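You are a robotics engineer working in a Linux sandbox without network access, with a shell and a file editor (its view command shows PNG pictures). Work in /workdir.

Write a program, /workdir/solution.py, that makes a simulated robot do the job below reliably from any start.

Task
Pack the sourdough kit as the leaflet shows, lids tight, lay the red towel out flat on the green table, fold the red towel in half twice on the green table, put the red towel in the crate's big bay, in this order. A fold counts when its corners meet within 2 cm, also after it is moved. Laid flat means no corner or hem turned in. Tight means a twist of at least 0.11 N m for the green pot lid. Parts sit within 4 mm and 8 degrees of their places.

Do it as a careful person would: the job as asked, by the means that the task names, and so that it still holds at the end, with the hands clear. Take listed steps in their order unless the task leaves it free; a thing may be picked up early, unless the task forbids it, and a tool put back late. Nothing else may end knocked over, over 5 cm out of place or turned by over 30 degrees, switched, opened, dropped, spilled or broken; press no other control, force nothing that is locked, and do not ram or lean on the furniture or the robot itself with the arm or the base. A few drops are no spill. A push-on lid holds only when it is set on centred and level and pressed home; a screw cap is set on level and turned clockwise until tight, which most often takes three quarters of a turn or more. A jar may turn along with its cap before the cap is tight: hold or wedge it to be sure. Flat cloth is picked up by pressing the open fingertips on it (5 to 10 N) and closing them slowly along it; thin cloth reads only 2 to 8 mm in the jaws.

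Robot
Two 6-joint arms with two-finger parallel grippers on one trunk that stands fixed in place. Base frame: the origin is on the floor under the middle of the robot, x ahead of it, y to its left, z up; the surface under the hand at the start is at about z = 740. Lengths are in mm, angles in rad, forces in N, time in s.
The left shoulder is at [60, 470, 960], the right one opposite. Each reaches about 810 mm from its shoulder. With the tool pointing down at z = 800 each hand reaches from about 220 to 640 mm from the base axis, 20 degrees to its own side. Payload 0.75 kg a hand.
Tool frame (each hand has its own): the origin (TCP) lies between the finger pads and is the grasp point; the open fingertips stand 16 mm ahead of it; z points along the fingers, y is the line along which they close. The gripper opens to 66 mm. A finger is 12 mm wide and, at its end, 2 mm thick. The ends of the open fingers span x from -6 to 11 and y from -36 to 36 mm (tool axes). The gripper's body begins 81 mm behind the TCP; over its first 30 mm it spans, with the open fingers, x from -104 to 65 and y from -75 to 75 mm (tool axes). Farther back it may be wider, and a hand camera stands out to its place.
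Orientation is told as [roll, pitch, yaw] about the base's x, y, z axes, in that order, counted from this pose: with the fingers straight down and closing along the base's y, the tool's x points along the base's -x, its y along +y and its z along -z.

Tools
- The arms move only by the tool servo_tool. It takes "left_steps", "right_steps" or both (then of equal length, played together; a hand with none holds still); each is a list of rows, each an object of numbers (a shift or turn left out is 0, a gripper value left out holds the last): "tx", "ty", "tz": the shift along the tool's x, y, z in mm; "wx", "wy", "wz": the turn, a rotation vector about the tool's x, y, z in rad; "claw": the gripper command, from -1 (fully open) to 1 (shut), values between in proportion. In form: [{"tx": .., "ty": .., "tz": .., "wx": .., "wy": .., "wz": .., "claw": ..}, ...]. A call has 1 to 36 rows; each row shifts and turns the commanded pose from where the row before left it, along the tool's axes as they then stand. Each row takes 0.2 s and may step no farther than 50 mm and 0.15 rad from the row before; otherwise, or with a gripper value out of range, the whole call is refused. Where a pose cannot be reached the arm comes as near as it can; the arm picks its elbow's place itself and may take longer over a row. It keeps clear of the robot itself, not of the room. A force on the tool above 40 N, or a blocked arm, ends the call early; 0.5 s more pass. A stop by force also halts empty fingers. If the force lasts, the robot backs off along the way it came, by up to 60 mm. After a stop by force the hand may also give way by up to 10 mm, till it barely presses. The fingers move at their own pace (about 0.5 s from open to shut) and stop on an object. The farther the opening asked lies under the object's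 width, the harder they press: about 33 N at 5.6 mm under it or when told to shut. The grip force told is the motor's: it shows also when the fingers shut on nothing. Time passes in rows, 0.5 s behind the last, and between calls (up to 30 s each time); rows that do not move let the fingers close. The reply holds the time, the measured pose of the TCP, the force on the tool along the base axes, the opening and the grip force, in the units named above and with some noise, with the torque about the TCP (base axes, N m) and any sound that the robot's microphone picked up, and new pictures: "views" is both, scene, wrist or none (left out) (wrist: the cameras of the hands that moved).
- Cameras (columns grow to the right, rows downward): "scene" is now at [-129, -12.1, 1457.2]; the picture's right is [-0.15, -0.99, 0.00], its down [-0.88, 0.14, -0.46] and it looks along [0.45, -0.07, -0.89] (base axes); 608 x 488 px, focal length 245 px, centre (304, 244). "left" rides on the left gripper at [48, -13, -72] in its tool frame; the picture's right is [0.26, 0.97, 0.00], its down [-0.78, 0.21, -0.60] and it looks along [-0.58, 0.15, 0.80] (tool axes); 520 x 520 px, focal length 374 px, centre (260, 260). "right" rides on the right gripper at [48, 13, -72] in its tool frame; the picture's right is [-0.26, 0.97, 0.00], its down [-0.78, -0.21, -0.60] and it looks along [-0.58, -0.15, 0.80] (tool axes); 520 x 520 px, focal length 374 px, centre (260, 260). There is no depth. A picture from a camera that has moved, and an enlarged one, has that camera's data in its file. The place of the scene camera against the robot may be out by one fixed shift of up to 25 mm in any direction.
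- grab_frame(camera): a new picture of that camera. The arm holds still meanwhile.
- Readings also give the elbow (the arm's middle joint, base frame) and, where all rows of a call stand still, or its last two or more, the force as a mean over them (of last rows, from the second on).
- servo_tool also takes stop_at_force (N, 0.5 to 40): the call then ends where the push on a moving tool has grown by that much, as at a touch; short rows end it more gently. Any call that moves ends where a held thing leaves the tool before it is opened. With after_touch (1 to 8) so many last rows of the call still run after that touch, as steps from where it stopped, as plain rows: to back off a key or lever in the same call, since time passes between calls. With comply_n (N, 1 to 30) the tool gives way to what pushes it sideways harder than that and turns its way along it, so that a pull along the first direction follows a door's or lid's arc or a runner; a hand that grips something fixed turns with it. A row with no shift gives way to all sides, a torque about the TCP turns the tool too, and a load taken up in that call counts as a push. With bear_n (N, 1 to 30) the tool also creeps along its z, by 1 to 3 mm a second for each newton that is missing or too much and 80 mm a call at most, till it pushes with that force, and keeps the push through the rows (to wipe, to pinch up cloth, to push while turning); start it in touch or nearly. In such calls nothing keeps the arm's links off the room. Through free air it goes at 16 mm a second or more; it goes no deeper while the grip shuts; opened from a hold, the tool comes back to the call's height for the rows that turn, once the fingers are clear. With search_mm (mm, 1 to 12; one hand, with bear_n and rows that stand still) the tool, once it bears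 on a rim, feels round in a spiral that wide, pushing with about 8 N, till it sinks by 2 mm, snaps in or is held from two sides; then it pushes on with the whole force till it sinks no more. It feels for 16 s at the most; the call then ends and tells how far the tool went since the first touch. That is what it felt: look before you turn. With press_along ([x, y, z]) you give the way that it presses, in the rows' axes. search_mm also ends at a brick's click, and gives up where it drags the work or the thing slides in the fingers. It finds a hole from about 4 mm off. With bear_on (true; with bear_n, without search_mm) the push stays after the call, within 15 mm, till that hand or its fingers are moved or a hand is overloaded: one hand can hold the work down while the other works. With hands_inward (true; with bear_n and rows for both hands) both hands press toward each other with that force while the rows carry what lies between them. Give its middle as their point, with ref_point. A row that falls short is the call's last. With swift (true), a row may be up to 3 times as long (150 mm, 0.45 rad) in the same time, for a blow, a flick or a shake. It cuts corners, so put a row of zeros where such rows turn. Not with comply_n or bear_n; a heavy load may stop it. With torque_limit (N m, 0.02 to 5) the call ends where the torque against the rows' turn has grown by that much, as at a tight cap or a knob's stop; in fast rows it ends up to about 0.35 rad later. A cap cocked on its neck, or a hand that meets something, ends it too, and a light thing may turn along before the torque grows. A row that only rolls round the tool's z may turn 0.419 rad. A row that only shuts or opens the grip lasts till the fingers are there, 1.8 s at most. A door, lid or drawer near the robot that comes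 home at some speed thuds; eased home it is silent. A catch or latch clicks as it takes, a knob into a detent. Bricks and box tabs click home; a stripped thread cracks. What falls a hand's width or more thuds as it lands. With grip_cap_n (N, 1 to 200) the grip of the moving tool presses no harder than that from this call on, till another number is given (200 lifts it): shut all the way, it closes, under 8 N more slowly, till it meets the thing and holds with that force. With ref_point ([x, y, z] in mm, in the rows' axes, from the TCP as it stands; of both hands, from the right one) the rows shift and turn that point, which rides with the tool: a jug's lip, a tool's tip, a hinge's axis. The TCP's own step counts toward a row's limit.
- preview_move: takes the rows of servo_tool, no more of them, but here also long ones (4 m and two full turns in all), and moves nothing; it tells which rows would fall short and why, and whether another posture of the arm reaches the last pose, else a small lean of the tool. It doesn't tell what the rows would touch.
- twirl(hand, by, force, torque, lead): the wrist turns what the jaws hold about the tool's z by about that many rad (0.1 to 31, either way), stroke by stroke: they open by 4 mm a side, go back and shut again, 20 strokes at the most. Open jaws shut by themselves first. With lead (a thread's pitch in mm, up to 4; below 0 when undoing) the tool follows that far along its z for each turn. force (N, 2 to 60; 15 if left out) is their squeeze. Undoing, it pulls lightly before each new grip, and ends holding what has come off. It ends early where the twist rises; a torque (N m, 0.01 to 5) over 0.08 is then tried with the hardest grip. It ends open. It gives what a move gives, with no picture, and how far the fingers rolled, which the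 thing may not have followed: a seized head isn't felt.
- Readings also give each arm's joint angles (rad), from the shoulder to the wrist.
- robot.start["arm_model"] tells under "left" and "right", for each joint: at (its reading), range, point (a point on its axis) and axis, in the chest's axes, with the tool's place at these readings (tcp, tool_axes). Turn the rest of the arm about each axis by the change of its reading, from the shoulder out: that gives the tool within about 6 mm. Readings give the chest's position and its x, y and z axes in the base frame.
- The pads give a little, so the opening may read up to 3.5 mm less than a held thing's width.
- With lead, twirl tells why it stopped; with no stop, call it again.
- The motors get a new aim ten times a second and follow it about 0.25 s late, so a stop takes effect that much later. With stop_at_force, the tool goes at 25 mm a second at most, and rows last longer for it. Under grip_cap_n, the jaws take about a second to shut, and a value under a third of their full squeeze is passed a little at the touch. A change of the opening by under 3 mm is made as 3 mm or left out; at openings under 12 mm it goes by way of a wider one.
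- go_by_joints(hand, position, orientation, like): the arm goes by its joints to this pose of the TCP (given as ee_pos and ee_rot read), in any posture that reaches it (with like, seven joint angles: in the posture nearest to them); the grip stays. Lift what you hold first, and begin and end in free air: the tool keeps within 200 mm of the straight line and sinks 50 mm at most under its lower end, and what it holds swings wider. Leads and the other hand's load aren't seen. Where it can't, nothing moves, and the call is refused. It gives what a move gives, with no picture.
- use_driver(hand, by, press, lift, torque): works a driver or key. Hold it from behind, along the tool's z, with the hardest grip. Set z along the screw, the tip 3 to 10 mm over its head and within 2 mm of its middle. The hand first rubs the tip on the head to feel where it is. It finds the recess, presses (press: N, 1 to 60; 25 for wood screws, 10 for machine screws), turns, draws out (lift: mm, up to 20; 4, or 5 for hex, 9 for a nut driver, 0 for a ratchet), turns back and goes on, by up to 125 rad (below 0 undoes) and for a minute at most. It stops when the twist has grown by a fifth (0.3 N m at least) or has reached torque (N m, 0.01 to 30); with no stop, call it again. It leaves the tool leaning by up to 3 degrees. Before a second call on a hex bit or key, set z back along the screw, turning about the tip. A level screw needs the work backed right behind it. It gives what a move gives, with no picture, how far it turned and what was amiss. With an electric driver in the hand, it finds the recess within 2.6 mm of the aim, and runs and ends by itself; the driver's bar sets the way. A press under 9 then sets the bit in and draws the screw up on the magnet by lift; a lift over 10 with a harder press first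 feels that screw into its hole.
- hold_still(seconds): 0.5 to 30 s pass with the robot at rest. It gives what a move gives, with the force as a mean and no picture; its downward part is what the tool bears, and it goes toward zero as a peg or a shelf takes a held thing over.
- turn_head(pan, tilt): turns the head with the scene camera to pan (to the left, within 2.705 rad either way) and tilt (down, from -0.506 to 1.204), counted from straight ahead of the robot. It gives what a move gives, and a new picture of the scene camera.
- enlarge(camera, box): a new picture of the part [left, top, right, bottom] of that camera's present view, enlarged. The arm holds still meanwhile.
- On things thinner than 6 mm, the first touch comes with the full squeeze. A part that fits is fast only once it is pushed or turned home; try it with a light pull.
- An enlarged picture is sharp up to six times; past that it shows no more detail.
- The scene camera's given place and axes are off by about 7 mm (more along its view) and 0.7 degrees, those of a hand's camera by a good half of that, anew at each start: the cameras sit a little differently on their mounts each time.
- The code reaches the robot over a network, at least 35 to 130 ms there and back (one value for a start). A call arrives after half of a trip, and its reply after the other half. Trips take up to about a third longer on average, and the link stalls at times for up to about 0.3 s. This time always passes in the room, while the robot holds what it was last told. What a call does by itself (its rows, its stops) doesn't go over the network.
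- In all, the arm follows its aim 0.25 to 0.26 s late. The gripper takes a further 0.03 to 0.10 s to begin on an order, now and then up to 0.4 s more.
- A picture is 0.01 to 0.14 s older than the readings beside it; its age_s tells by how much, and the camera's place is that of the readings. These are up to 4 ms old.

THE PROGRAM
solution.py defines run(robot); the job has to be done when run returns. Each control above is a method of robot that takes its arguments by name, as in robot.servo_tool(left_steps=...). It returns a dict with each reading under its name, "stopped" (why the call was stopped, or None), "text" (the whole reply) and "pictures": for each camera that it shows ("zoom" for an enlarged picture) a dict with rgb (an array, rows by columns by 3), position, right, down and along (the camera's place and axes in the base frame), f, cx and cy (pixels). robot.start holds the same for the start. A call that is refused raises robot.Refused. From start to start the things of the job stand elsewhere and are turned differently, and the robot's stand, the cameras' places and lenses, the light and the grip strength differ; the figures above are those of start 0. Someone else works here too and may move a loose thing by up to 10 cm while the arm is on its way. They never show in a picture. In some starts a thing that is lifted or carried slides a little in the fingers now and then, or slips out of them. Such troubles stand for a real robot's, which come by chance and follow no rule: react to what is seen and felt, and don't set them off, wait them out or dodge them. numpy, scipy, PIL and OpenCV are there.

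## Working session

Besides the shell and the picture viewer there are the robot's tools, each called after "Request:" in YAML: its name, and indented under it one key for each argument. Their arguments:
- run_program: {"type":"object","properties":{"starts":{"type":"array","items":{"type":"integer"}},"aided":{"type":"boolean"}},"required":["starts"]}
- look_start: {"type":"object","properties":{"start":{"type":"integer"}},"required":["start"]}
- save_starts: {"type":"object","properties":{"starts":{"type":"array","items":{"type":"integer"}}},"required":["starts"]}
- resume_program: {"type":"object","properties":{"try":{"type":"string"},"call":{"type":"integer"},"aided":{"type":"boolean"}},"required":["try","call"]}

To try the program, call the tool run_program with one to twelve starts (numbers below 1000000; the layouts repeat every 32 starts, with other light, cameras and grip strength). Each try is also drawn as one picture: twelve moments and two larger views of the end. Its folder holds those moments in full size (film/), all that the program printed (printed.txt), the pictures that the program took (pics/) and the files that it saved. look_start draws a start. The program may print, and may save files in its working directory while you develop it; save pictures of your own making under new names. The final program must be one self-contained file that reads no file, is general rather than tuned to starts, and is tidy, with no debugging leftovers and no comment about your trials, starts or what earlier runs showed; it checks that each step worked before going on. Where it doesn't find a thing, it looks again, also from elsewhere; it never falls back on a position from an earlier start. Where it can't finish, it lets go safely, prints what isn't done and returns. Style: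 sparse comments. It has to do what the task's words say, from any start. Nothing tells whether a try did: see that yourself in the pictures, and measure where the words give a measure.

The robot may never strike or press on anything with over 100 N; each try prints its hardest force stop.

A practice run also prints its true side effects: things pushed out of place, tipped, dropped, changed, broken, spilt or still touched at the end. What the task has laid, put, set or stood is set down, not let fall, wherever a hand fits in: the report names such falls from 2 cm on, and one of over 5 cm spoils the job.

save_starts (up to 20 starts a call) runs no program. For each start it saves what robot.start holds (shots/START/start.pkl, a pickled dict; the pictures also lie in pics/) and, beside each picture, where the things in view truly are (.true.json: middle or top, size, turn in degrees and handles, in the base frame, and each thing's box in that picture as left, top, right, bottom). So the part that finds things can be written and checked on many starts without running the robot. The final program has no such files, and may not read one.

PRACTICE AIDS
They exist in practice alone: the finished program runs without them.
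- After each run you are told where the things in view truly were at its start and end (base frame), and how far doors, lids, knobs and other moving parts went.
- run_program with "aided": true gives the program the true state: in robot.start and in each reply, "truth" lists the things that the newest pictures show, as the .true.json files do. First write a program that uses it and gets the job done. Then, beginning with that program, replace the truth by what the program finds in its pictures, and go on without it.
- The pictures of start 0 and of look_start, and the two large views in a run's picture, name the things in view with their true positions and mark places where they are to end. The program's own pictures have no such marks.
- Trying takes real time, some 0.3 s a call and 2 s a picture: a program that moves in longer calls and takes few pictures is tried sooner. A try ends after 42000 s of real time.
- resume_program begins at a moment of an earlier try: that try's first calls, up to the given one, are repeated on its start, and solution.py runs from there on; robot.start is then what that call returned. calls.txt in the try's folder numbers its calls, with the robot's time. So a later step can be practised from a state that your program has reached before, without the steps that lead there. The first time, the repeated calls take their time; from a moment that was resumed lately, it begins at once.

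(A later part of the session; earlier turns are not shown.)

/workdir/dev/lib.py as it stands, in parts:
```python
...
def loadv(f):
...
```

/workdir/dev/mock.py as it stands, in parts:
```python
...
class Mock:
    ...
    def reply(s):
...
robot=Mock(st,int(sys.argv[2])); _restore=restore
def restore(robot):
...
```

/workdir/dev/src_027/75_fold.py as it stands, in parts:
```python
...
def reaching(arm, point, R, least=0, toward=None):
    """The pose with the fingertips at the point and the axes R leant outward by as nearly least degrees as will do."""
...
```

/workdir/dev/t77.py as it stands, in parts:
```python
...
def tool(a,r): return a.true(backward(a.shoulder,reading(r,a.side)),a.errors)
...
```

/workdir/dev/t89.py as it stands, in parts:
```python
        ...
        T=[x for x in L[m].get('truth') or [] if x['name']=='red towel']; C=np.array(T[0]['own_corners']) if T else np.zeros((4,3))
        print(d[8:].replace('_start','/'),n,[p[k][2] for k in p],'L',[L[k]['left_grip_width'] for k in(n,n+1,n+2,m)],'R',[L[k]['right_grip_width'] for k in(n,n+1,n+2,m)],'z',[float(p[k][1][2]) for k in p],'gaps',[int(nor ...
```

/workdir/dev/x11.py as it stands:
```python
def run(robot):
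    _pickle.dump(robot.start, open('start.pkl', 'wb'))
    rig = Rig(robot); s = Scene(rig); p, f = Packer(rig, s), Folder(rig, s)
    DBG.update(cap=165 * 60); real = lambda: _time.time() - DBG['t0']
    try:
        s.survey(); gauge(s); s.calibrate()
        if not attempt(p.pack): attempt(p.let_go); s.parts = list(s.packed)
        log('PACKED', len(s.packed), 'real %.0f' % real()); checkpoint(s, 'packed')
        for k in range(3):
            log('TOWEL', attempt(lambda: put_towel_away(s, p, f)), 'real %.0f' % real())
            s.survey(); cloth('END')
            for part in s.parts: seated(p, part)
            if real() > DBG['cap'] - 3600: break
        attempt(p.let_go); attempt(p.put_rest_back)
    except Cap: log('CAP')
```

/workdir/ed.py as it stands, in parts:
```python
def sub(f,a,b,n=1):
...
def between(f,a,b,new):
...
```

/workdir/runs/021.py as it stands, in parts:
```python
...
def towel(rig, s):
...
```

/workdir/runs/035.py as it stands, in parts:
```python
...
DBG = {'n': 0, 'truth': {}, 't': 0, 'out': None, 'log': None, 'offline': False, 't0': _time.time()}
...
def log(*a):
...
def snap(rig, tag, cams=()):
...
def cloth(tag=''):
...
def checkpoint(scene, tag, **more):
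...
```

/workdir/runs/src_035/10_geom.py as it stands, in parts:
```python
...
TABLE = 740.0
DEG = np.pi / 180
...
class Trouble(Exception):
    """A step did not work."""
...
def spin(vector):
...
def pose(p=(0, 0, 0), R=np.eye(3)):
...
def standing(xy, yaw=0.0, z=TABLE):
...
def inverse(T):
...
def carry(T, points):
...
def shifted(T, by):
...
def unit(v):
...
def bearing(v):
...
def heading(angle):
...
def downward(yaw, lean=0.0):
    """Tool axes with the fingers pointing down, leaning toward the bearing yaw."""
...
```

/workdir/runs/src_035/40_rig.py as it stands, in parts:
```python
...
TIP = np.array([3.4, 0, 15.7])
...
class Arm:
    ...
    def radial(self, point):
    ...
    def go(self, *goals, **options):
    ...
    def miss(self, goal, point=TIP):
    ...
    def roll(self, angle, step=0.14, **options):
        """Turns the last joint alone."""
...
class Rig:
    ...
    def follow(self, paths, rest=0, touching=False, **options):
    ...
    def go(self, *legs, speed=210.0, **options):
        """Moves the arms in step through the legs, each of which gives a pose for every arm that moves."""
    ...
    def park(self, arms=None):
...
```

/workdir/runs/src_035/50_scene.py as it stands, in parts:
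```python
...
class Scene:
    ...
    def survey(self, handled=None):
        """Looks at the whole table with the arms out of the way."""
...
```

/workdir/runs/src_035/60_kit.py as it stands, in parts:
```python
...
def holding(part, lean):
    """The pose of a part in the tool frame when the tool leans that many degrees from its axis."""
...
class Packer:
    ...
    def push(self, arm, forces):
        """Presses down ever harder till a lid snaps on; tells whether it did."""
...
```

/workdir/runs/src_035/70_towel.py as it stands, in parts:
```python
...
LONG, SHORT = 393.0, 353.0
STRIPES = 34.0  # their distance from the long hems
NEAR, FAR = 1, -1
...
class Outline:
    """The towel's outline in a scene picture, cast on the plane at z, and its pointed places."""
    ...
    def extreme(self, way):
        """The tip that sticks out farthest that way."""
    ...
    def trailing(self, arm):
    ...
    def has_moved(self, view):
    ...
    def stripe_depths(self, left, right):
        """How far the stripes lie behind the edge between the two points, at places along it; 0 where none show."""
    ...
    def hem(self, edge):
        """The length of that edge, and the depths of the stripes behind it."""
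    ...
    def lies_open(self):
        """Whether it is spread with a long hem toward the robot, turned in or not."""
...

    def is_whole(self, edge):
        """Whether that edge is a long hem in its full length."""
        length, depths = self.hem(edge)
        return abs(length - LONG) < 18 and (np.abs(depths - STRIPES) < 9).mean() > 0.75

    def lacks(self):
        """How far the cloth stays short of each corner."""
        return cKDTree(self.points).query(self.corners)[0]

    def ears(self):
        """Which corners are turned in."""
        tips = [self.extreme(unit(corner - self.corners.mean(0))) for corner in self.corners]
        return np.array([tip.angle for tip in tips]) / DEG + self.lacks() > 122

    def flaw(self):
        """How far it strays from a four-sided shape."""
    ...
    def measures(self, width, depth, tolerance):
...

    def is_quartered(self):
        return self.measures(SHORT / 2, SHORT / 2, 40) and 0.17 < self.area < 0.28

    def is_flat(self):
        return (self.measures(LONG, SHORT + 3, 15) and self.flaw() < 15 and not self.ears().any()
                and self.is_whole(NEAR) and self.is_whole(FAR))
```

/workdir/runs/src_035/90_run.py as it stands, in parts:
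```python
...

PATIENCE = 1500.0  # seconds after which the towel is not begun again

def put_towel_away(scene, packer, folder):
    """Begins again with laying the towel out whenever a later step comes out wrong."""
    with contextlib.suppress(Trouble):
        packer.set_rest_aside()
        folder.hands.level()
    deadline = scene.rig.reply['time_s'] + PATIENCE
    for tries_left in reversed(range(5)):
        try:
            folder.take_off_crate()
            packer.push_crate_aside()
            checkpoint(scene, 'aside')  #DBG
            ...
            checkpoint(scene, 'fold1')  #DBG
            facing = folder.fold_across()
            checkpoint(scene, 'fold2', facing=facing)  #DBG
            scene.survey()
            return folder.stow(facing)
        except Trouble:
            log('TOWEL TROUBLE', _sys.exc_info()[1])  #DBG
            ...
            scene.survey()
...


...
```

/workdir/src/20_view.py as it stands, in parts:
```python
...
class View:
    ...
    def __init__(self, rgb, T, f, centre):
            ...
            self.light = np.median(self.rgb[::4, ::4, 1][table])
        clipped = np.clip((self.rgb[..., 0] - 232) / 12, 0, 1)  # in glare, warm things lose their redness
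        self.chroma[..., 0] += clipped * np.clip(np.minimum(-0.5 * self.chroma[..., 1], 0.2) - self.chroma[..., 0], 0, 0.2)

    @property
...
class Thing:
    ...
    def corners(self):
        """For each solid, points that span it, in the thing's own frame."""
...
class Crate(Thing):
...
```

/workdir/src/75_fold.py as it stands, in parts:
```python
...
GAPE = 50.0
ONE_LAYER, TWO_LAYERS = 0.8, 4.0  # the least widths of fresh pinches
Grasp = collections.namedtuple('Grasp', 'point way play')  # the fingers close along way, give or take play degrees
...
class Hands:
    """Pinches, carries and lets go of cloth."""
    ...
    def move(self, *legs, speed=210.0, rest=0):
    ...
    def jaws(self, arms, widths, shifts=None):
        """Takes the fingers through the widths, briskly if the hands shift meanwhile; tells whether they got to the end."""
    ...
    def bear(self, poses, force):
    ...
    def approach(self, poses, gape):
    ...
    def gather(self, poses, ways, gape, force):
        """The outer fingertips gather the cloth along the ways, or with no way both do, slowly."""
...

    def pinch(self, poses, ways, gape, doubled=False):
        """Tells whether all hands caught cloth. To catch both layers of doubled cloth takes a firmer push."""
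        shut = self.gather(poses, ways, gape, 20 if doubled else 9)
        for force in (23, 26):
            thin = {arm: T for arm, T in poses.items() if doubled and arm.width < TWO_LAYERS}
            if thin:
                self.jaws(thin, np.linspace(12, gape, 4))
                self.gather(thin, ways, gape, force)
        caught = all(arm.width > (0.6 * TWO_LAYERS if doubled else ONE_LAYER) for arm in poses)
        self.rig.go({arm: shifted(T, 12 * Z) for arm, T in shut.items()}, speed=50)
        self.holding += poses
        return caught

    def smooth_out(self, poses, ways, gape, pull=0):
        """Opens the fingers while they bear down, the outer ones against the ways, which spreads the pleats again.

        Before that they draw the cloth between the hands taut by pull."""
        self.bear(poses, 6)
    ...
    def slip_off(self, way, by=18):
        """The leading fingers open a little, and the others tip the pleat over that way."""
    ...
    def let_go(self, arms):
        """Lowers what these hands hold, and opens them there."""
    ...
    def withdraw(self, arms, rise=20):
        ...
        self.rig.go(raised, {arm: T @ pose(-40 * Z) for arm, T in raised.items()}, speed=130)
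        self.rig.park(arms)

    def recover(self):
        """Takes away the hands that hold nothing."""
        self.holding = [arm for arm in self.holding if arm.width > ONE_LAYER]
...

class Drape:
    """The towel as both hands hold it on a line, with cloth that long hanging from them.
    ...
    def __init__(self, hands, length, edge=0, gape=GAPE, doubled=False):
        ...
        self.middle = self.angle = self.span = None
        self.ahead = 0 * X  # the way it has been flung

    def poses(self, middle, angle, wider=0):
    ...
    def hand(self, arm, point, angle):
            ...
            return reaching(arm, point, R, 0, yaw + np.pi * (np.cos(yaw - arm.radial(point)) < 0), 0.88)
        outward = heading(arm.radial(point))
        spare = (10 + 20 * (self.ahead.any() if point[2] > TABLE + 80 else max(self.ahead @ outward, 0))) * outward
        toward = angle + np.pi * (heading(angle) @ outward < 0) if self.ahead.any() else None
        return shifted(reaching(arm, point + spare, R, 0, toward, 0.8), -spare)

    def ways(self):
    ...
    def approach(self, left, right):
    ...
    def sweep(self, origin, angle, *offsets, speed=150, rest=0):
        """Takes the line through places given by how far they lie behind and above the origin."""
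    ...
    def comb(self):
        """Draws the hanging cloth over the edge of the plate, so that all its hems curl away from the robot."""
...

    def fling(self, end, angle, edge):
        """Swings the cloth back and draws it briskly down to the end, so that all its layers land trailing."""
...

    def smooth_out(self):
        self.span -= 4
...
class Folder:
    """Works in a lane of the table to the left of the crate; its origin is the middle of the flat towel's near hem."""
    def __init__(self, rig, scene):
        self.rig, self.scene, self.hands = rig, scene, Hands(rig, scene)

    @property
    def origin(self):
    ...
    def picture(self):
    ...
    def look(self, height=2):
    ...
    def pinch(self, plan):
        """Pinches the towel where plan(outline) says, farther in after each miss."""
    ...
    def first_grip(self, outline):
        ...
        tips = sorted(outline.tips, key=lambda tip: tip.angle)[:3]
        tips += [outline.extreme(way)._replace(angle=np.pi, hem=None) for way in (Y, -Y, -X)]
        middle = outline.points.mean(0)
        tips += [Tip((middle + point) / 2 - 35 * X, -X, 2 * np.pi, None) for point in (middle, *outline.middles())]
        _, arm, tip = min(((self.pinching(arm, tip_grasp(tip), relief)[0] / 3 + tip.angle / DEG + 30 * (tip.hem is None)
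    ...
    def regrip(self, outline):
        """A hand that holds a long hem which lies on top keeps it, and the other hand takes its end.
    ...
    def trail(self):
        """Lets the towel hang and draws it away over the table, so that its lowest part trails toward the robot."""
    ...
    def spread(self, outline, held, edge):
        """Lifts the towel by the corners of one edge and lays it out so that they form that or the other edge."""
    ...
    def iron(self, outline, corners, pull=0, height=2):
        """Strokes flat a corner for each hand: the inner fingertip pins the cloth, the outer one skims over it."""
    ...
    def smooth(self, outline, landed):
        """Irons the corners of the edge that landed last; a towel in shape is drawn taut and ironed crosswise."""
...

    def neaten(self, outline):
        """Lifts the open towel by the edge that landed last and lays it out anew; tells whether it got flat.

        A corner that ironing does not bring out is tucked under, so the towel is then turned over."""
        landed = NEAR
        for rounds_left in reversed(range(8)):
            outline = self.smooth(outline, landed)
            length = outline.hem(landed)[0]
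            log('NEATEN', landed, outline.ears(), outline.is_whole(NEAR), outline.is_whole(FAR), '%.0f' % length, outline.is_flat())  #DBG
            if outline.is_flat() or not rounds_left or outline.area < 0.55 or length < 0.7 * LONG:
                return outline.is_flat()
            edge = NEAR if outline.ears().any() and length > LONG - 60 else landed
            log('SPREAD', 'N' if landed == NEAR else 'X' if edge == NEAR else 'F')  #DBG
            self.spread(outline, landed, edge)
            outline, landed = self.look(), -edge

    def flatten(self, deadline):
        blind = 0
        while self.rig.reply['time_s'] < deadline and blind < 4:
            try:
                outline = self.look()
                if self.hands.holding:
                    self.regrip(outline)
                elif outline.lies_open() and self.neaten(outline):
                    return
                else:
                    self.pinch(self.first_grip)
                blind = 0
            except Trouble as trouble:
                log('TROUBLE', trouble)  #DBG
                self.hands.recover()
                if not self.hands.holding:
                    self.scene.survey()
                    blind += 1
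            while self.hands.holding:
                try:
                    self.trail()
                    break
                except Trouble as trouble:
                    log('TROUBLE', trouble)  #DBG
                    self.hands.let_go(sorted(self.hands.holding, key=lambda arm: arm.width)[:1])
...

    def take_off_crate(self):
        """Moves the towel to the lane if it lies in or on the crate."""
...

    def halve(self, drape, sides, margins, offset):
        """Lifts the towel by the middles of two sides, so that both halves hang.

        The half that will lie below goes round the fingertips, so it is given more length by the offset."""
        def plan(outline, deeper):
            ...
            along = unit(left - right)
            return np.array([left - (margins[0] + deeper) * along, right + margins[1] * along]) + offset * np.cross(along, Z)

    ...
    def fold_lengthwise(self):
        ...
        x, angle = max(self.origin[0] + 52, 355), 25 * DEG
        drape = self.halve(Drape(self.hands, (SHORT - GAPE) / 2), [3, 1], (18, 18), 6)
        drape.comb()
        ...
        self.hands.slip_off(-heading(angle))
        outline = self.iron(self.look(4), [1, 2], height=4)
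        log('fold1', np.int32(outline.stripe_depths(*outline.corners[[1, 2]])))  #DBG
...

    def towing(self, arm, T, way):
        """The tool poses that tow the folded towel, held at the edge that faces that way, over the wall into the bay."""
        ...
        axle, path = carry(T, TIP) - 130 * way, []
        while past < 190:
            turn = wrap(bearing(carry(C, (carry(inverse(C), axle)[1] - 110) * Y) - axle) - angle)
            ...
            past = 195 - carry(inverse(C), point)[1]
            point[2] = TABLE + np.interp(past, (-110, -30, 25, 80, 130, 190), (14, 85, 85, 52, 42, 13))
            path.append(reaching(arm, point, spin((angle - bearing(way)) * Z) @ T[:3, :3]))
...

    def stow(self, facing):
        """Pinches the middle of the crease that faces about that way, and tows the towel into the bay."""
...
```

```bash
cd /workdir/dev; sed -i 's/for k in(n,n+1,n+2,m)\]/for k in(n,n+1,n+2,m-1) if "left_grip_width" in L[k]]/g' t89.py; OMP_NUM_THREADS=1 python3 t89.py | tr -d ,
```

```text
031/34 1094 [22] L [7.9 6.8 6.8 3.6] R [2.5 2.4 2.2 2.2] z [1.7] gaps [17 14 22 8]
031/44 822 [18 18] L [7.0 2.9 2.9 2.9] R [8.1 3.5 3.5 3.5] z [2.1 2.9] gaps [37 7 8 47]
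031/48 1054 [18 18] L [8.4 2.4 2.4 2.8] R [7.3 3.1 3.1 3.1] z [1.4 2.9] gaps [6 13 18 36]
031/50 1008 [18 18] L [4.2 4.2 4.2 4.1] R [3.2 3.2 3.2 3.2] z [2.0 2.7] gaps [37 8 4 46]
031/53 903 [22] L [10.1 9.5 9.5 2.2] R [2.2 2.2 2.2 2.2] z [1.6] gaps [209 42 65 139]
031/55 919 [18 18] L [7.1 3.5 3.5 3.2] R [7.6 5.5 5.5 3.9] z [2.6 2.7] gaps [34 10 26 9]
032/10 290 [23] L [7.8 3.5 3.5 2.5] R [8.0 2.5 2.5 2.5] z [2.5] gaps [204 249 15 120]
032/19 450 [20 20] L [7.0 2.9 2.9 2.2] R [7.8 4.2 4.2 4.2] z [1.6 4.1] gaps [27 94 79 4]
032/25 413 [20 20] L [7.0 2.0 2.0 2.2] R [5.0 2.2 2.2 2.2] z [2.3 2.1] gaps [180 162 72 29]
032/42 403 [26] L [6.7 3.0 3.0 1.9] R [9.2 8.1 8.1 4.1] z [3.1] gaps [48 80 37 5]
032/57 311 [23] L [7.5 2.8 2.8 2.3] R [4.0 4.0 3.9 4.1] z [3.5] gaps [100 132 45 19]
035/0 371 [20 20] L [7.9 4.0 4.0 4.0] R [8.3 3.6 3.6 3.6] z [1.9 2.3] gaps [5 17 13 12]
035/2 336 [20 20] L [4.6 3.5 3.5 3.5] R [8.1 3.5 3.5 3.8] z [0.8 1.3] gaps [12 17 9 12]
035/3 277 [20 20] L [6.1 3.2 3.2 3.2] R [7.9 3.2 3.2 3.6] z [1.6 2.1] gaps [0 0 0 0]
035/4 367 [20 20] L [8.5 4.0 3.9 4.3] R [8.1 3.4 3.4 3.4] z [1.5 2.9] gaps [3 16 2 12]
035/6 308 [20 20] L [8.8 2.8 2.6 2.4] R [8.4 3.6 3.6 4.0] z [2.6 3.7] gaps [0 0 0 0]
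035/7 426 [20 20] L [7.9 3.6 3.6 3.3] R [8.2 2.6 2.6 3.3] z [2.5 5.5] gaps [23 4 34 16]
035/9 293 [23 23] L [4.8 3.6 3.6 3.1] R [8.9 6.5 3.6 3.6] z [0.6 6.7] gaps [0 0 0 0]
```

```bash
cd /workdir; for d in runs/035_start* runs/031_start{34,44,48,50,53,55} runs/032_start{10,19,25,42,57}; do echo -n "${d#runs/}: "; grep -B1 "CLOTH laid" $d/out.txt | grep moved | sed -E "s/.*left', array\([^)]*\), ([0-9.]+).*right', array\([^)]*\), ([0-9.]+).*/\1,\2/" | tr '\n' ' ' | cut -c1-100; echo; done
```

```text
035_start0: 2.5,2.5 2.2,2.2 4.0,3.6 

035_start11: 3.8,2.5 3.0,3.0 2.5,2.5 2.8,2.8 2.8,2.0 2.5,2.5 3.0,2.2 2.0,2.2 

035_start12: 2.4,2.6 2.4,2.4 2.4,2.4 2.4,2.2 2.5,2.3 2.3,2.0 2.9,2.8 2.3,2.0 7.9,3.7 

035_start13: 2.2,2.4 1.9,2.5 2.9,1.0 2.2,2.6 2.5,2.2 

035_start15: 2.6,2.6 2.6,1.3 2.6,3.3 2.3,2.0 2.3,3.0 

035_start2: 2.6,2.0 2.3,2.3 3.5,3.8 3.2,3.5 2.6,2.6 

035_start3: 2.5,2.2 2.2,2.5 3.2,3.6 

035_start4: 37.4,2.5 2.5,2.2 4.3,3.4 2.7,2.4 2.4,2.7 

035_start6: 2.6,2.8 2.4,2.4 2.4,4.0 

035_start7: 2.6,2.3 2.6,2.6 3.3,3.3 3.3,3.3 

035_start8: 2.2,2.6 2.6,2.6 2.2,2.6 

035_start9: 2.4,2.4 2.2,9.6 3.1,3.6 2.4,2.2 2.9,2.9 

031_start34: 2.5,2.5 2.4,2.2 3.6,2.2 4.5,3.8 4.0,3.1 2.2,2.5 

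031_start44: 2.3,2.6 2.3,2.3 2.9,3.5 2.6,4.1 3.2,2.6 2.3,2.3 

031_start48: 2.8,2.4 2.4,2.4 2.8,3.1 3.5,3.1 1.8,2.8 2.8,2.4 2.4,2.4 

031_start50: 2.4,2.6 2.4,2.4 4.1,3.2 3.6,3.7 1.9,2.4 2.7,2.7 4.1,2.7 

031_start53: 2.5,2.5 2.2,2.5 2.2,2.2 3.9,3.4 

031_start55: 2.8,2.5 2.5,2.8 3.2,3.9 2.5,4.4 9.2,7.1 

032_start10: 2.2,1.5 9.5,2.2 2.5,2.5 2.2,2.2 

032_start19: 3.2,2.6 2.4,3.0 2.2,4.2 

032_start25: 2.5,2.2 2.2,2.5 2.5,2.5 2.2,2.5 2.5,2.2 2.2,2.2 

032_start42: 2.6,2.6 3.0,3.0 1.9,4.1 

032_start57: 2.8,1.6 2.5,2.6 9.3,2.6 2.3,4.1 2.9,2.5 8.4,2.9 2.8,2.6 
```

```bash
cd /workdir; python3 - <<'E'
from ed import *
sub('src/20_view.py',"""        clipped = np.clip((self.rgb[..., 0] - 232) / 12, 0, 1)  # in glare, warm things lose their redness
        self.chroma[..., 0] += clipped * np.clip(np.minimum(-0.5 * self.chroma[..., 1], 0.2) - self.chroma[..., 0], 0, 0.2)
""","""        redness, blueness = np.moveaxis(self.chroma, 2, 0)
        glare = np.clip((self.rgb[..., 0] - 232) / 12, 0, 1) * (blueness < 0)  # it bleaches wood and red cloth
        redness += glare * np.clip(np.maximum(np.minimum(-0.5 * blueness, 0.2) - redness, 3 * redness - 0.75), 0, 0.25)
""")
f='src/70_towel.py'
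between(f,"    def is_whole(self","    def lacks",'''    def is_whole(self, edge):
        """Whether that edge is a long hem in its full length."""
        length, depths = self.hem(edge)
        off = np.abs(depths - STRIPES)
        return abs(length - LONG) < 18 and (off < 9).mean() > 0.75 and (off[depths > 0] < 15).all()

''')
sub(f,"self.lacks() > 122","self.lacks() > 118")
between(f,"    def is_quartered","    def is_flat",'''    def is_halved(self):
        """Layers that lie askew make the open side longer than the crease."""
        return (self.measures(LONG, SHORT / 2 - 3, 10) and self.flaw() < 16 and not self.ears()[1:3].any()
                and self.is_whole(FAR))

    def is_quartered(self, play):
        """Halves that lie askew make it wider than the doubled towel."""
        width, length = sorted(cv2.minAreaRect(np.float32(self.points[:, :2]))[1])
        return width < SHORT / 2 + play and length < LONG / 2 + 10 + play and self.flaw() < 19 and self.area > 0.24

''')
f='src/75_fold.py'
sub(f,"ONE_LAYER, TWO_LAYERS = 0.8, 4.0  # the least widths of fresh pinches","ONE_LAYER, TWO_LAYERS = 0.8, 2.75  # the least widths of pinches")
between(f,"    def pinch(self, poses, ways, gape, doubled","    def smooth_out(self, poses",'''    def pinch(self, poses, ways, gape, doubled=False):
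        """Tells whether all hands caught cloth. To catch both layers of doubled cloth takes a firmer push."""
        thin = poses
        for again, force in enumerate((20, 23, 26) if doubled else (9,)):
            if again:
                self.bear(thin, 12)
                self.jaws(thin, np.linspace(12, gape, 4))
            shut = self.gather(thin, ways, gape, force)
            self.rig.go({arm: shifted(T, 12 * Z) for arm, T in shut.items()}, speed=50)
            log('  raised', [(arm.side, arm.width) for arm in poses])  #DBG
            thin = {arm: T for arm, T in poses.items() if arm.width < (TWO_LAYERS + 0.2 if doubled else ONE_LAYER)}
            if not thin:
                break
        self.holding += poses
        return not thin

''')
between(f,"    def recover(self)","class Drape","""
""")
sub(f,"        self.rig.park(arms)\n\n\nclass Drape","        self.rig.park(arms)\n\n\nclass Drape")
between(f,"    def fling(self","    def smooth_out(self):",'''    def fling(self, end):
        """Swings the cloth away and draws it briskly down to the end, so that all its layers land trailing."""
        swing = np.array([(50, 1.08), (155, 1.08), (260, 1.04), (142, .7), (42, .28), (15, .19)]) * (1, self.drop)
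        self.flung = True
        self.sweep(end, 0, swing[0] + (0, 25), swing[0], rest=3)
        snap(self.hands.rig, 'hung')  #DBG
        middles = [end + (behind, 0, above) for behind, above in swing[1:]]
        legs = [self.poses(middle, 0) for middle in middles]
        self.hands.rig.follow({arm: [leg[arm] for leg in legs] for arm in self.arms}, touching=True, swift=True)
        log('  flung', self.hands.rig.reply['time_s'], [(arm.miss(T), arm.width) for arm, T in legs[-1].items()])  #DBG
        self.middle = middles[-1]
        self.sweep(end, 0, (4, 12), (-6, 7), speed=80)
        snap(self.hands.rig, 'laid')  #DBG

''')
sub(f,"        self.ahead = 0 * X  # the way it has been flung\n","        self.flung = False\n")
sub(f,"""        spare = (10 + 20 * (self.ahead.any() if point[2] > TABLE + 80 else max(self.ahead @ outward, 0))) * outward
        toward = angle + np.pi * (heading(angle) @ outward < 0) if self.ahead.any() else None
        return shifted(reaching(arm, point + spare, R, 0, toward, 0.8), -spare)
""","""        spare = (30 if self.flung and point[2] > TABLE + 80 else 10) * heading(arm.radial(point))
        return shifted(reaching(arm, point + spare, R, 0, angle if self.flung else None, 0.8), -spare)
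""")
sub(f,"        outward = heading(arm.radial(point))\n","")
sub(f,"""        self.rig, self.scene, self.hands = rig, scene, Hands(rig, scene)
""","""        self.rig, self.scene, self.hands = rig, scene, Hands(rig, scene)
        self.folded = False  # its own corners then lie at the far left
""")
sub(f,"""        tips += [outline.extreme(way)._replace(angle=np.pi, hem=None) for way in (Y, -Y, -X)]
""","""        tips += [outline.extreme(way)._replace(angle=np.pi, hem=None) for way in (Y, -Y, -X)]
        tips += [outline.extreme(unit(X + Y))._replace(angle=0)] * self.folded
""")
between(f,"    def neaten(self","    def take_off_crate",'''    def neaten(self, outline):
        """Lifts the open towel by a sound edge and lays it out anew; tells whether it got flat.

        A corner that neither ironing nor combing brings out is tucked under, so the towel is then turned over."""
        moves = [(FAR, FAR)]
        while True:
            landed = -moves[-1][1]
            outline = self.smooth(outline, landed)
            ears = outline.ears()
            log('NEATEN', landed, ears, outline.is_whole(NEAR), outline.is_whole(FAR), '%.0f' % outline.hem(landed)[0], outline.is_flat())  #DBG
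            if outline.is_flat() or len(moves) > 6 or outline.area < 0.55 or outline.hem(landed)[0] < 0.7 * LONG:
                return outline.is_flat()
            if outline.is_whole(NEAR) and not ears[[0, 3]].any() and moves[-2:] != [(NEAR, NEAR)] * 2:
                moves.append((NEAR, NEAR))
            elif ears.any() and outline.measures(LONG, SHORT, 20) and moves[-1] != (FAR, NEAR):
                moves.append((FAR, NEAR))
            else:
                moves.append((landed, landed))
            log('SPREAD', {(1, 1): 'N', (-1, 1): 'X', (-1, -1): 'F'}[moves[-1]])  #DBG
            self.spread(outline, *moves[-1])
            outline = self.look()

    def flatten(self, deadline):
        setbacks = 0
        while self.rig.reply['time_s'] < deadline and setbacks < 5:
            try:
                outline = self.look()
                if self.hands.holding:
                    self.regrip(outline)
                elif outline.lies_open() and self.neaten(outline):
                    return
                else:
                    self.pinch(self.first_grip)
                setbacks, self.folded = 0, False
            except Trouble:
                log('TROUBLE', _sys.exc_info()[1])  #DBG
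                keepers = [arm for arm in self.hands.holding[:1] if arm.width > ONE_LAYER and not setbacks]
                self.hands.let_go([arm for arm in self.rig.arms if arm not in keepers])
                setbacks += 1
                if not keepers:
                    self.scene.survey()
            while self.hands.holding:
                try:
                    self.trail()
                    break
                except Trouble:
                    log('TROUBLE', _sys.exc_info()[1])  #DBG
                    self.hands.let_go(sorted(self.hands.holding, key=lambda arm: arm.width)[:1])
        raise Trouble('the towel does not lie flat')

''')
sub(f,"keepers = [arm for arm in self.hands.holding[:1] if arm.width > ONE_LAYER and not setbacks]","keepers = [arm for arm in self.hands.holding if arm.width > ONE_LAYER and not setbacks][:1]")
between(f,"        outline = self.iron(self.look(4), [1, 2], height=4)","    def towing",'''        self.folded = True
        outline = self.iron(self.look(4), [1, 2], height=4)
        log('fold1', np.int32(outline.stripe_depths(*outline.corners[[1, 2]])), outline.ears(), outline.is_whole(FAR))  #DBG
        if not outline.is_halved():
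            raise Trouble('the first fold is uneven')

    def fold_across(self):
        """Leaves the new crease toward the robot."""
        drape = self.halve(Drape(self.hands, (LONG - GAPE) / 2, doubled=True), [2, 0], (24, 12))
        drape.comb()
        drape.fling(np.array([self.origin[0] + 42, 40, TABLE]))
        both_layers = self.rig.left.width > TWO_LAYERS
        self.hands.slip_off(-X)
        if not (self.look(8).is_quartered(13) and both_layers):
            raise Trouble('the second fold is uneven')

''')
sub(f,"[3, 1], (18, 18), 6)","[3, 1], (18, 18))")
sub(f,"def halve(self, drape, sides, margins, offset):","def halve(self, drape, sides, margins):")
sub(f,"so it is given more length by the offset.","so it is given a little more length.")
sub(f,"+ offset * np.cross(along, Z)","+ 6 * np.cross(along, Z)")
sub(f,"while past < 190:","while past < 196:")
sub(f,"(-110, -30, 25, 80, 130, 190)","(-110, -30, 25, 80, 130, 196)")
between(f,"    def stow(self",None,'''    def tow(self, arm, outline, facing, deeper):
        """Pinches the middle of the crease that faces about that way, and tows the towel into the bay."""
        sides = zip(np.roll(outline.corners, 1, 0), outline.corners)
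        way, middle = max(((np.cross(unit(b - a), Z), (a + b) / 2) for a, b in sides), key=lambda side: side[0] @ facing)
        R = spin(8 * DEG * np.cross(Z, way)) @ downward(bearing(way) + np.pi / 2)
        T = reaching(arm, middle - (28 + deeper) * way - 12 * Z, R, 0, bearing(way) + np.pi / 2, 0.8)
        T = shifted(T, GAPE / 2 * way)
        self.hands.approach({arm: T}, GAPE)
        if outline.has_moved(self.picture()) or not self.hands.pinch({arm: T}, {arm: -way}, GAPE):
            raise Trouble('the fingers miss the folded towel')
        self.hands.move(*[{arm: T} for T in self.towing(arm, pose(arm.tip, R) @ pose(-TIP), way)], speed=160)
        snap(self.rig, 'towed')  #DBG
        self.hands.slip_off(-self.scene.crate.T[:3, 1], 12)

    def stow(self):
        arm, facing, self.folded = self.rig.right, -X, False
        for deeper in range(0, 10, 2):
            self.scene.survey()
            outline = self.look(14)
            if not outline.is_quartered(30):
                break
            if (np.abs(carry(inverse(self.scene.crate.T), outline.points) - Crate.BAY) < 135).all():
                return
            try:
                self.tow(arm, outline, facing, deeper)
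            except Trouble:
                log('TROUBLE', _sys.exc_info()[1])  #DBG
                facing = -arm.tool[:3, 1] if self.hands.holding else facing
                self.hands.let_go([arm])
        raise Trouble('the towel does not lie folded in the bay')
''')
f='src/90_run.py'
sub(f,"PATIENCE = 1500.0","PATIENCE = 3000.0")
sub(f,"range(5)","range(8)")
sub(f,"""            facing = folder.fold_across()
            checkpoint(scene, 'fold2', facing=facing)  #DBG
            scene.survey()
            return folder.stow(facing)
""","""            folder.fold_across()
            checkpoint(scene, 'fold2')  #DBG
            return folder.stow()
""")
E
sed -n 385,529p src/60_kit.py; cat dev/x9.py; sed -n 1,200p dev/mock.py | wc -l
```

```text
                        break
                    pushed = way @ unit(carry(C, -30 * Y) - path[-1][:3, 3])
                    options.append((effort / 2 + distance * (1.3 + 0.3 * pushed) + 6 * shortfall(dragged(C, (x, y, 0), -12 * way)), path))
        if not options:
            raise Trouble('the crate cannot be drawn nearer')
        return min(options, key=first)[1]

    def drag_crate(self, shortfall, base=0.9 * CRATE_CORNERS):
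        scene, arm, crate = self.scene, self.rig.right, self.scene.crate
        path, before = self.plan_drag(shortfall, base), crate.T
        log('drag', path[0][:3, 3], tw(gap(path[0], path[-1])), shortfall(crate.T), shortfall(path[-1] @ inverse(path[0]) @ crate.T), 'crate to', (path[-1] @ inverse(path[0]) @ crate.T)[:3, 3])  #DBG
        arm.grip(34)
        Relief(scene).travel({arm: shifted(path[0], 40 * Z)})
        if scene.sight(arm, crate)[crate] < 0.3 or norm(crate.foot - before[:3, 3]) > 10:
            raise Trouble('the crate is no longer where it was')
        path = [crate.T @ inverse(before) @ T for T in path]
        arm.go(shifted(path[0], 12 * Z), speed=70)
        if arm.lower(path[0], stride=5, push=8) > 6:
            raise Trouble('the fingers do not pass the wall of the crate')
        arm.grip(0, 3)
        self.rig.follow({arm: path + [shifted(path[-1], (path[-1] - path[-2])[:3, 3] / 3)]}, touching=True)
        log('drawn', arm.miss(path[-1]), arm.width, self.rig.reply['right_ft_force'])  #DBG
        arm.go(arm.tool, touching=True)
        arm.grip(20)
        self.release(arm)

    def place_crate(self, places, within):
        """Drags the crate till it stands at one of these places, each given by x, y and yaw."""
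        def shortfall(C):
            beyond = max(norm((carry(C, Crate.BAY) - self.rig.right.shoulder)[:2]) - 540, 0)
            return beyond + np.hypot(norm(goals[:, :2] - C[:2, 3], axis=1), 230 * wrap(goals[:, 2] - bearing(C[:3, 0]))).min()

        goals = np.array([place for place in places if self.scene.on_table(carry(standing(place, place[2]), CRATE_BASE), 8).all()])
        for tolerance in range(within, within + 26, 2):
            if shortfall(self.scene.crate.T) < tolerance:
                return
            try:
                self.drag_crate(shortfall, CRATE_BASE)
            except Trouble as trouble:
                log('TROUBLE', trouble)  #DBG
                self.let_go()
            self.scene.survey()
            truth(self.scene.crate)  #DBG
        raise Trouble('the crate does not go where it is needed')

    def push_crate_aside(self):
        """Makes room for the towel, with the bay toward it and within reach."""
        limit = max(self.scene.table.foot[1] - 245, -210)
        self.place_crate([(x, y - carry(standing((0, 0), yaw), CRATE_CORNERS)[:, 1].max(), yaw)
                          for x in range(455, 560, 15) for y in limit - np.arange(0, 70, 15) for yaw in np.arange(-9, 28, 3) * DEG], 18)

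    def move_rest(self, places, is_done):
        rest, arm = self.scene.rest, self.rig.left
        for _ in range(6):
            if rest.T is None or is_done(rest.T):
                return
            try:
                relief = self.relief(rest)
                options = [(*self.transfer(relief, arm, rest, rest.T, place), place) for place in places]
                _, hold, place = min(options, key=lambda option: option[0] - option[2][:3, 3] @ ASIDE)
                if self.take(arm, rest, hold):
                    self.put_down(arm, place)
            except Trouble as trouble:
                log('TROUBLE', trouble)  #DBG
                self.let_go()
            self.scene.survey()
            truth(rest)  #DBG
        raise Trouble('the scraper rest cannot be moved')

    def set_rest_aside(self):
        """Takes the scraper's rest out of the towel's way."""
        near, left, _ = carry(self.scene.table.T, [-350, 600, 0])
        corner = np.array([max(near + 55, 295), min(left - 32, 500), TABLE])
        places = [standing(corner + (x, -22 * abs(np.sin(yaw)), 0), yaw) for x in (0, 70, 140) for yaw in np.arange(8) * np.pi / 4]
        self.move_rest(places, lambda T: T[:3, 3] @ ASIDE > min(corner @ ASIDE - 30, 240))

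    def put_rest_back(self):
        home = self.scene.home
        self.move_rest([home], lambda T: norm(gap(home, T)[:3]) < 15 and norm(gap(home, T)[3:]) < 10 * DEG)

    def fetch(self, part):
        """Gets the part into the right hand, by way of the table where one hand cannot do it."""
        for _ in range(8):
            if part is self.scene.scraper:
                if self.pass_scraper():
                    return
                continue
            arm, hold, spot = self.next_hop(part)
            if self.take(arm, part, hold):
                if spot is None:
                    return
                self.put_down(arm, spot)
        raise Trouble(f'the {part.name} cannot be brought to its seat')

    def advance(self, part):
        arm, lids = self.rig.right, self.scene.lids
        if part is self.scene.scraper:
            self.fetch(part)
            self.slot_in(arm)
            self.feel_blade(arm)
        elif part in lids or norm(part.foot - self.seat(part)[:3, 3]) > 4:
            self.fetch(part)
            self.rig.sounds = ''
            self.insert(arm)
            finish = self.screw_lid if part is lids[0] else self.press_lid if part in lids else self.release
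            finish(arm)
        log('DONE', part.name)  #DBG
        seated(self, part)  #DBG
        self.scene.packed.append(part)
        self.scene.follow_crate()

    def let_go(self):
        """Sets down whatever the hands hold, and lifts them clear."""
        for arm in sorted(self.rig.arms, key=lambda arm: bool(arm.load)):
            if arm.load:
                relief = Relief(self.scene, arm.load)
                spots = list(self.free_spots(relief, arm.load.radius + 14))
                spots += [arm.load.posed(spot[:3, 3] + arm.load.width / 2 * Z, yaw, True) for spot in spots for yaw in range(6)]
                with contextlib.suppress(Trouble, ValueError):
                    self.put_down(arm, min(spots, key=lambda T: self.over_spot(relief, arm, T)[0] + 99 * tilt(T)))
            if arm.load or arm.tool[2, 3] < 860:
                self.release(arm)
            self.rig.park([arm])

    def pack(self):
        scene, drags = self.scene, 0
        for _ in range(len(scene.parts) + 20):
            part = next((part for part in scene.parts if part not in scene.packed), None)
            if part is None:
                return
            try:
                scene.search()
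                if part.T is None:
                    raise Trouble(f'the {part.name} is nowhere to be seen')
                if drags < 5 and not self.crate_is_handy():
                    drags += 1
                    self.drag_crate(self.shortfall)
                else:
                    self.advance(part)
            except Trouble as trouble:
                log('TROUBLE', trouble)  #DBG
                self.let_go()
            scene.survey(part)
            truth(part); truth(scene.crate)  #DBG
        raise Trouble('not packed: ' + ', '.join(part.name for part in scene.parts if part not in scene.packed))
def run(robot):
    global TWO_LAYERS
    rig, s, more = restore(robot); f = Folder(rig, s); p = Packer(rig, s)
    s.pots, s.lids, s.packed, s.parts = [], [], [], []; s.rest.T = None
    s.survey = lambda *a: None; TWO_LAYERS = 1; P0 = robot.P.copy(); Outline.is_quartered = lambda s: True
    for V, edge, cx, cy, yaw in (('A', 305, 550, -360, 0), ('B', 305, 550, -360, 0), ('A', 190, 450, -410, 20), ('B', 190, 450, -410, 0)):
        log('VARIANT', V, edge, cx, cy); DBG['V'] = V; s.table.T = standing((edge + 350, 0)); s.crate.T = standing((cx, cy), yaw * DEG); robot.P[:] = P0
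        def strip():
            x = max(f.origin[0] + 52, 355); robot.P[:] = np.array([x, .4 * x - 50, 741]) + np.abs(robot.U[:, :1] - SHORT / 2) * heading(25 * DEG) + (robot.U[:, 1:] - LONG / 2) * heading(115 * DEG)
        for step in [strip, lambda: f.stow(f.fold_across())]:
            try: step()
            except Trouble as e: log('TROUBLE', e); f.hands.let_go(rig.arms)
71
```

```bash
cd /workdir; sed -i 's/self.area > 0.24$/self.area > 0.233/' src/70_towel.py; cat > dev/x9.py <<'E'
def run(robot):
    global TWO_LAYERS
    rig, s, more = restore(robot); f = Folder(rig, s); p = Packer(rig, s)
    s.pots, s.lids, s.packed, s.parts = [], [], [], []; s.rest.T = None
    s.survey = lambda *a: None; TWO_LAYERS = 1; P0 = robot.P.copy(); Outline.is_quartered = lambda *s: True
    for edge, cx, cy, yaw in ((305, 550, -360, 0), (190, 450, -410, 20)):
        log('VARIANT', edge, cx, cy); s.table.T = standing((edge + 350, 0)); s.crate.T = standing((cx, cy), yaw * DEG); robot.P[:] = P0
        def strip():
            x = max(f.origin[0] + 52, 355); robot.P[:] = np.array([x, .4 * x - 50, 741]) + np.abs(robot.U[:, :1] - SHORT / 2) * heading(25 * DEG) + (robot.U[:, 1:] - LONG / 2) * heading(115 * DEG)
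        for step in [lambda: f.flatten(rig.reply['time_s'] + 100), f.fold_lengthwise, strip, f.fold_across, f.stow]:
            try: step()
            except Trouble as e: log('TROUBLE', e); f.hands.let_go(rig.arms)
E
export OMP_NUM_THREADS=1; timeout 500 python3 dev/mock.py runs/021_start10/ck_0172_flat.pkl 0 dev/x9.py 2>&1 | grep -vE "moved|look|smoothed|pulled" | cut -c1-130 | tail -50; cd dev; python3 - <<'E'
from lib import *
for f in '031/55/910 035/4/358 031/50/997 035/2/327 028/5/973 027/10/32 031/48/1045 030/10/56 031/53/889 032/42/338 028/19/343 035/0/362 031/34/1080 035/7/417 032/10/230 031/44/813 028/11/1359 032/25/378 031/61/1559 035/3/268 035/6/299 035/9/277'.split():
    try: print(f,Outline(loadv(f)[0],TABLE+4).is_halved(),end='; ')
    except Exception as e: print(f,e)
print()
for f in glob.glob('../runs/035*/ck*flat.pkl'):
    g=f.replace('ck_','v').replace('_flat',''); print(g[-18:-4],Outline(loadv(g)[0]).is_flat(),end='; ')
for f in '035/0/389 035/0/424 035/2/361 035/2/396 035/4/385 035/4/420 035/6/326'.split(): v=loadv(f)[0]; print(f,Outline(v,TABLE+8).is_quartered(13),Outline(v,TABLE+14).is_quartered(30))
E
```

```text
   near 29 strain [0.49 0.15]
   near 29 strain [0.26 0.  ]
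   near 29 strain [0 0]
   near 470 strain [0.   0.75]
pinch right [385.65  47.51 742.  ] lean 8 [-2.7  -5.49  0.  ] 2.5 50.0 9
   near 463 strain [0.   0.78]
  raised [('right', 2.5)]
pinch right [ 518.31 -203.05  742.  ] lean 8 [-4.73 -3.37  0.01] 2.5 50.0 9
  raised [('right', 2.5)]
   near 674 strain [0.  0.8]
   near 682 strain [0.   0.83]
   near 691 strain [0.   0.83]
pinch right [ 530.83 -206.3   742.  ] lean 8 [-4.53 -3.56  0.01] 2.5 50.0 9
  raised [('right', 2.5)]
pinch right [ 521.22 -233.71  742.  ] lean 8 [-4.69 -3.19  0.01] 2.5 50.0 9
  raised [('right', 2.5)]
VARIANT 190 450 -410
NEATEN 1 [False False False False] True True 394 True
pinch left [454.53 217.94 742.  ] lean 0 [-5.62 -9.74  0.02] 2.5 50.0 9
pinch right [ 454.78 -138.02  742.  ] lean 0 [-4.9   9.28 -0.01] 2.5 50.0 9
  raised [('left', 2.5), ('right', 2.5)]
fold1 [34 34 34 34 34 34 34 34 34 34 34 34 34 34] [ True False False  True] True
TROUBLE the first fold is uneven
   near 32 strain [0.39 0.  ]
   near 32 strain [0. 0.]
   near 33 strain [0 0]
pinch left [494.17 150.59 742.  ] lean 17 [-9.52  6.04  0.01] 2.5 50.0 20
pinch right [367.18  91.48 742.  ] lean 33 [ -6.5  -16.27   0.04] 2.5 50.0 20
   near 30 strain [0 0]
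  raised [('left', 2.5), ('right', 2.5)]
   near 38 strain [0.54 0.66]
   near 30 strain [0.55 0.65]
   near 30 strain [0 0]
   near 30 strain [0.35 0.08]
  flung 367.3999999999915 [(array([0.08, 0.11, 0.06]), 2.5), (array([ 1.73,  4.31, 10.61]), 2.5)]
   near 30 strain [0.63 0.31]
   near 31 strain [0.66 0.34]
   near 35 strain [0.62 0.28]
   near 31 strain [0.75 0.42]
   near 31 strain [0.53 0.2 ]
   near 31 strain [0.2 0. ]
pinch right [335.88  48.06 742.  ] lean 8 [-2.07 -5.6   0.01] 2.5 50.0 9
  raised [('right', 2.5)]
pinch right [ 398.46 -273.84  742.  ] lean 8 [-3.75 -2.72  0.01] 2.5 50.0 9
  raised [('right', 2.5)]
pinch right [ 398.45 -288.45  742.  ] lean 8 [-3.9  -2.46  0.01] 2.5 50.0 9
  raised [('right', 2.5)]
pinch right [ 409.41 -317.46  742.  ] lean 8 [-3.98 -2.2   0.01] 2.5 50.0 9
  raised [('right', 2.5)]
time 473.5999999999886
031/55/910 True; 035/4/358 True; 031/50/997 True; 035/2/327 True; 028/5/973 True; 027/10/32 True; 031/48/1045 True; 030/10/56 True; 031/53/889 True; 032/42/338 True; 028/19/343 False; 035/0/362 True; 031/34/1080 True; 035/7/417 True; 032/10/230 True; 031/44/813 True; 028/11/1359 False; 032/25/378 False; 031/61/1559 False; 035/3/268 True; 035/6/299 True; 035/9/277 False; 
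5_start8/v0446 False; _start11/v0541 True; 5_start6/v0265 True; 5_start2/v0293 True; 5_start0/v0328 True; 5_start4/v0324 True; 5_start4/v0561 True; _start15/v0531 True; 5_start7/v0383 True; 5_start3/v0234 True; 5_start9/v0243 True; 035/0/389 True True
035/0/424 False True
035/2/361 True True
035/2/396 False True
035/4/385 True True
035/4/420 False True
035/6/326 False False
```

```bash
cd /workdir; python3 - <<'E'
from ed import *
f='src/75_fold.py'
between(f,"    def stow(self",None,'''    def stow(self):
        arm, facing, self.folded = self.rig.right, -X, False
        for deeper in range(0, 10, 2):
            self.scene.survey()
            outline = self.look(14)
            in_bay = (np.abs(carry(inverse(self.scene.crate.T), outline.points) - Crate.BAY) < 135).all(1)
            if not outline.is_quartered(30 if in_bay.any() else 15) or in_bay.any() != in_bay.all():
                break
            if in_bay.all():
                return
            try:
                self.tow(arm, outline, facing, deeper)
            except Trouble:
                log('TROUBLE', _sys.exc_info()[1])  #DBG
                facing = -arm.tool[:3, 1] if self.hands.holding else facing
                self.hands.let_go([arm])
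        raise Trouble('the towel does not lie folded in the bay')
''')
E
sed -i 's/cap=165 \* 60/cap=160 * 60/; s/DBG\[.cap.\] - 3600/DBG["cap"] - 2700/' dev/x11.py; python3 dev/kmock.py 0 2>&1 | tail -3 | cut -c1-200; python3 build.py dev/ident.py dev/x11.py; rm -rf runs/src_037; cp -r src runs/src_037; df -h . | tail -1
```

```text
DROP yellow lid table tilt 0
TROUBLE the yellow lid slipped out of the fingers
time 866.7999999999956
/dev/vda        252G   12G   70G  15% /
```

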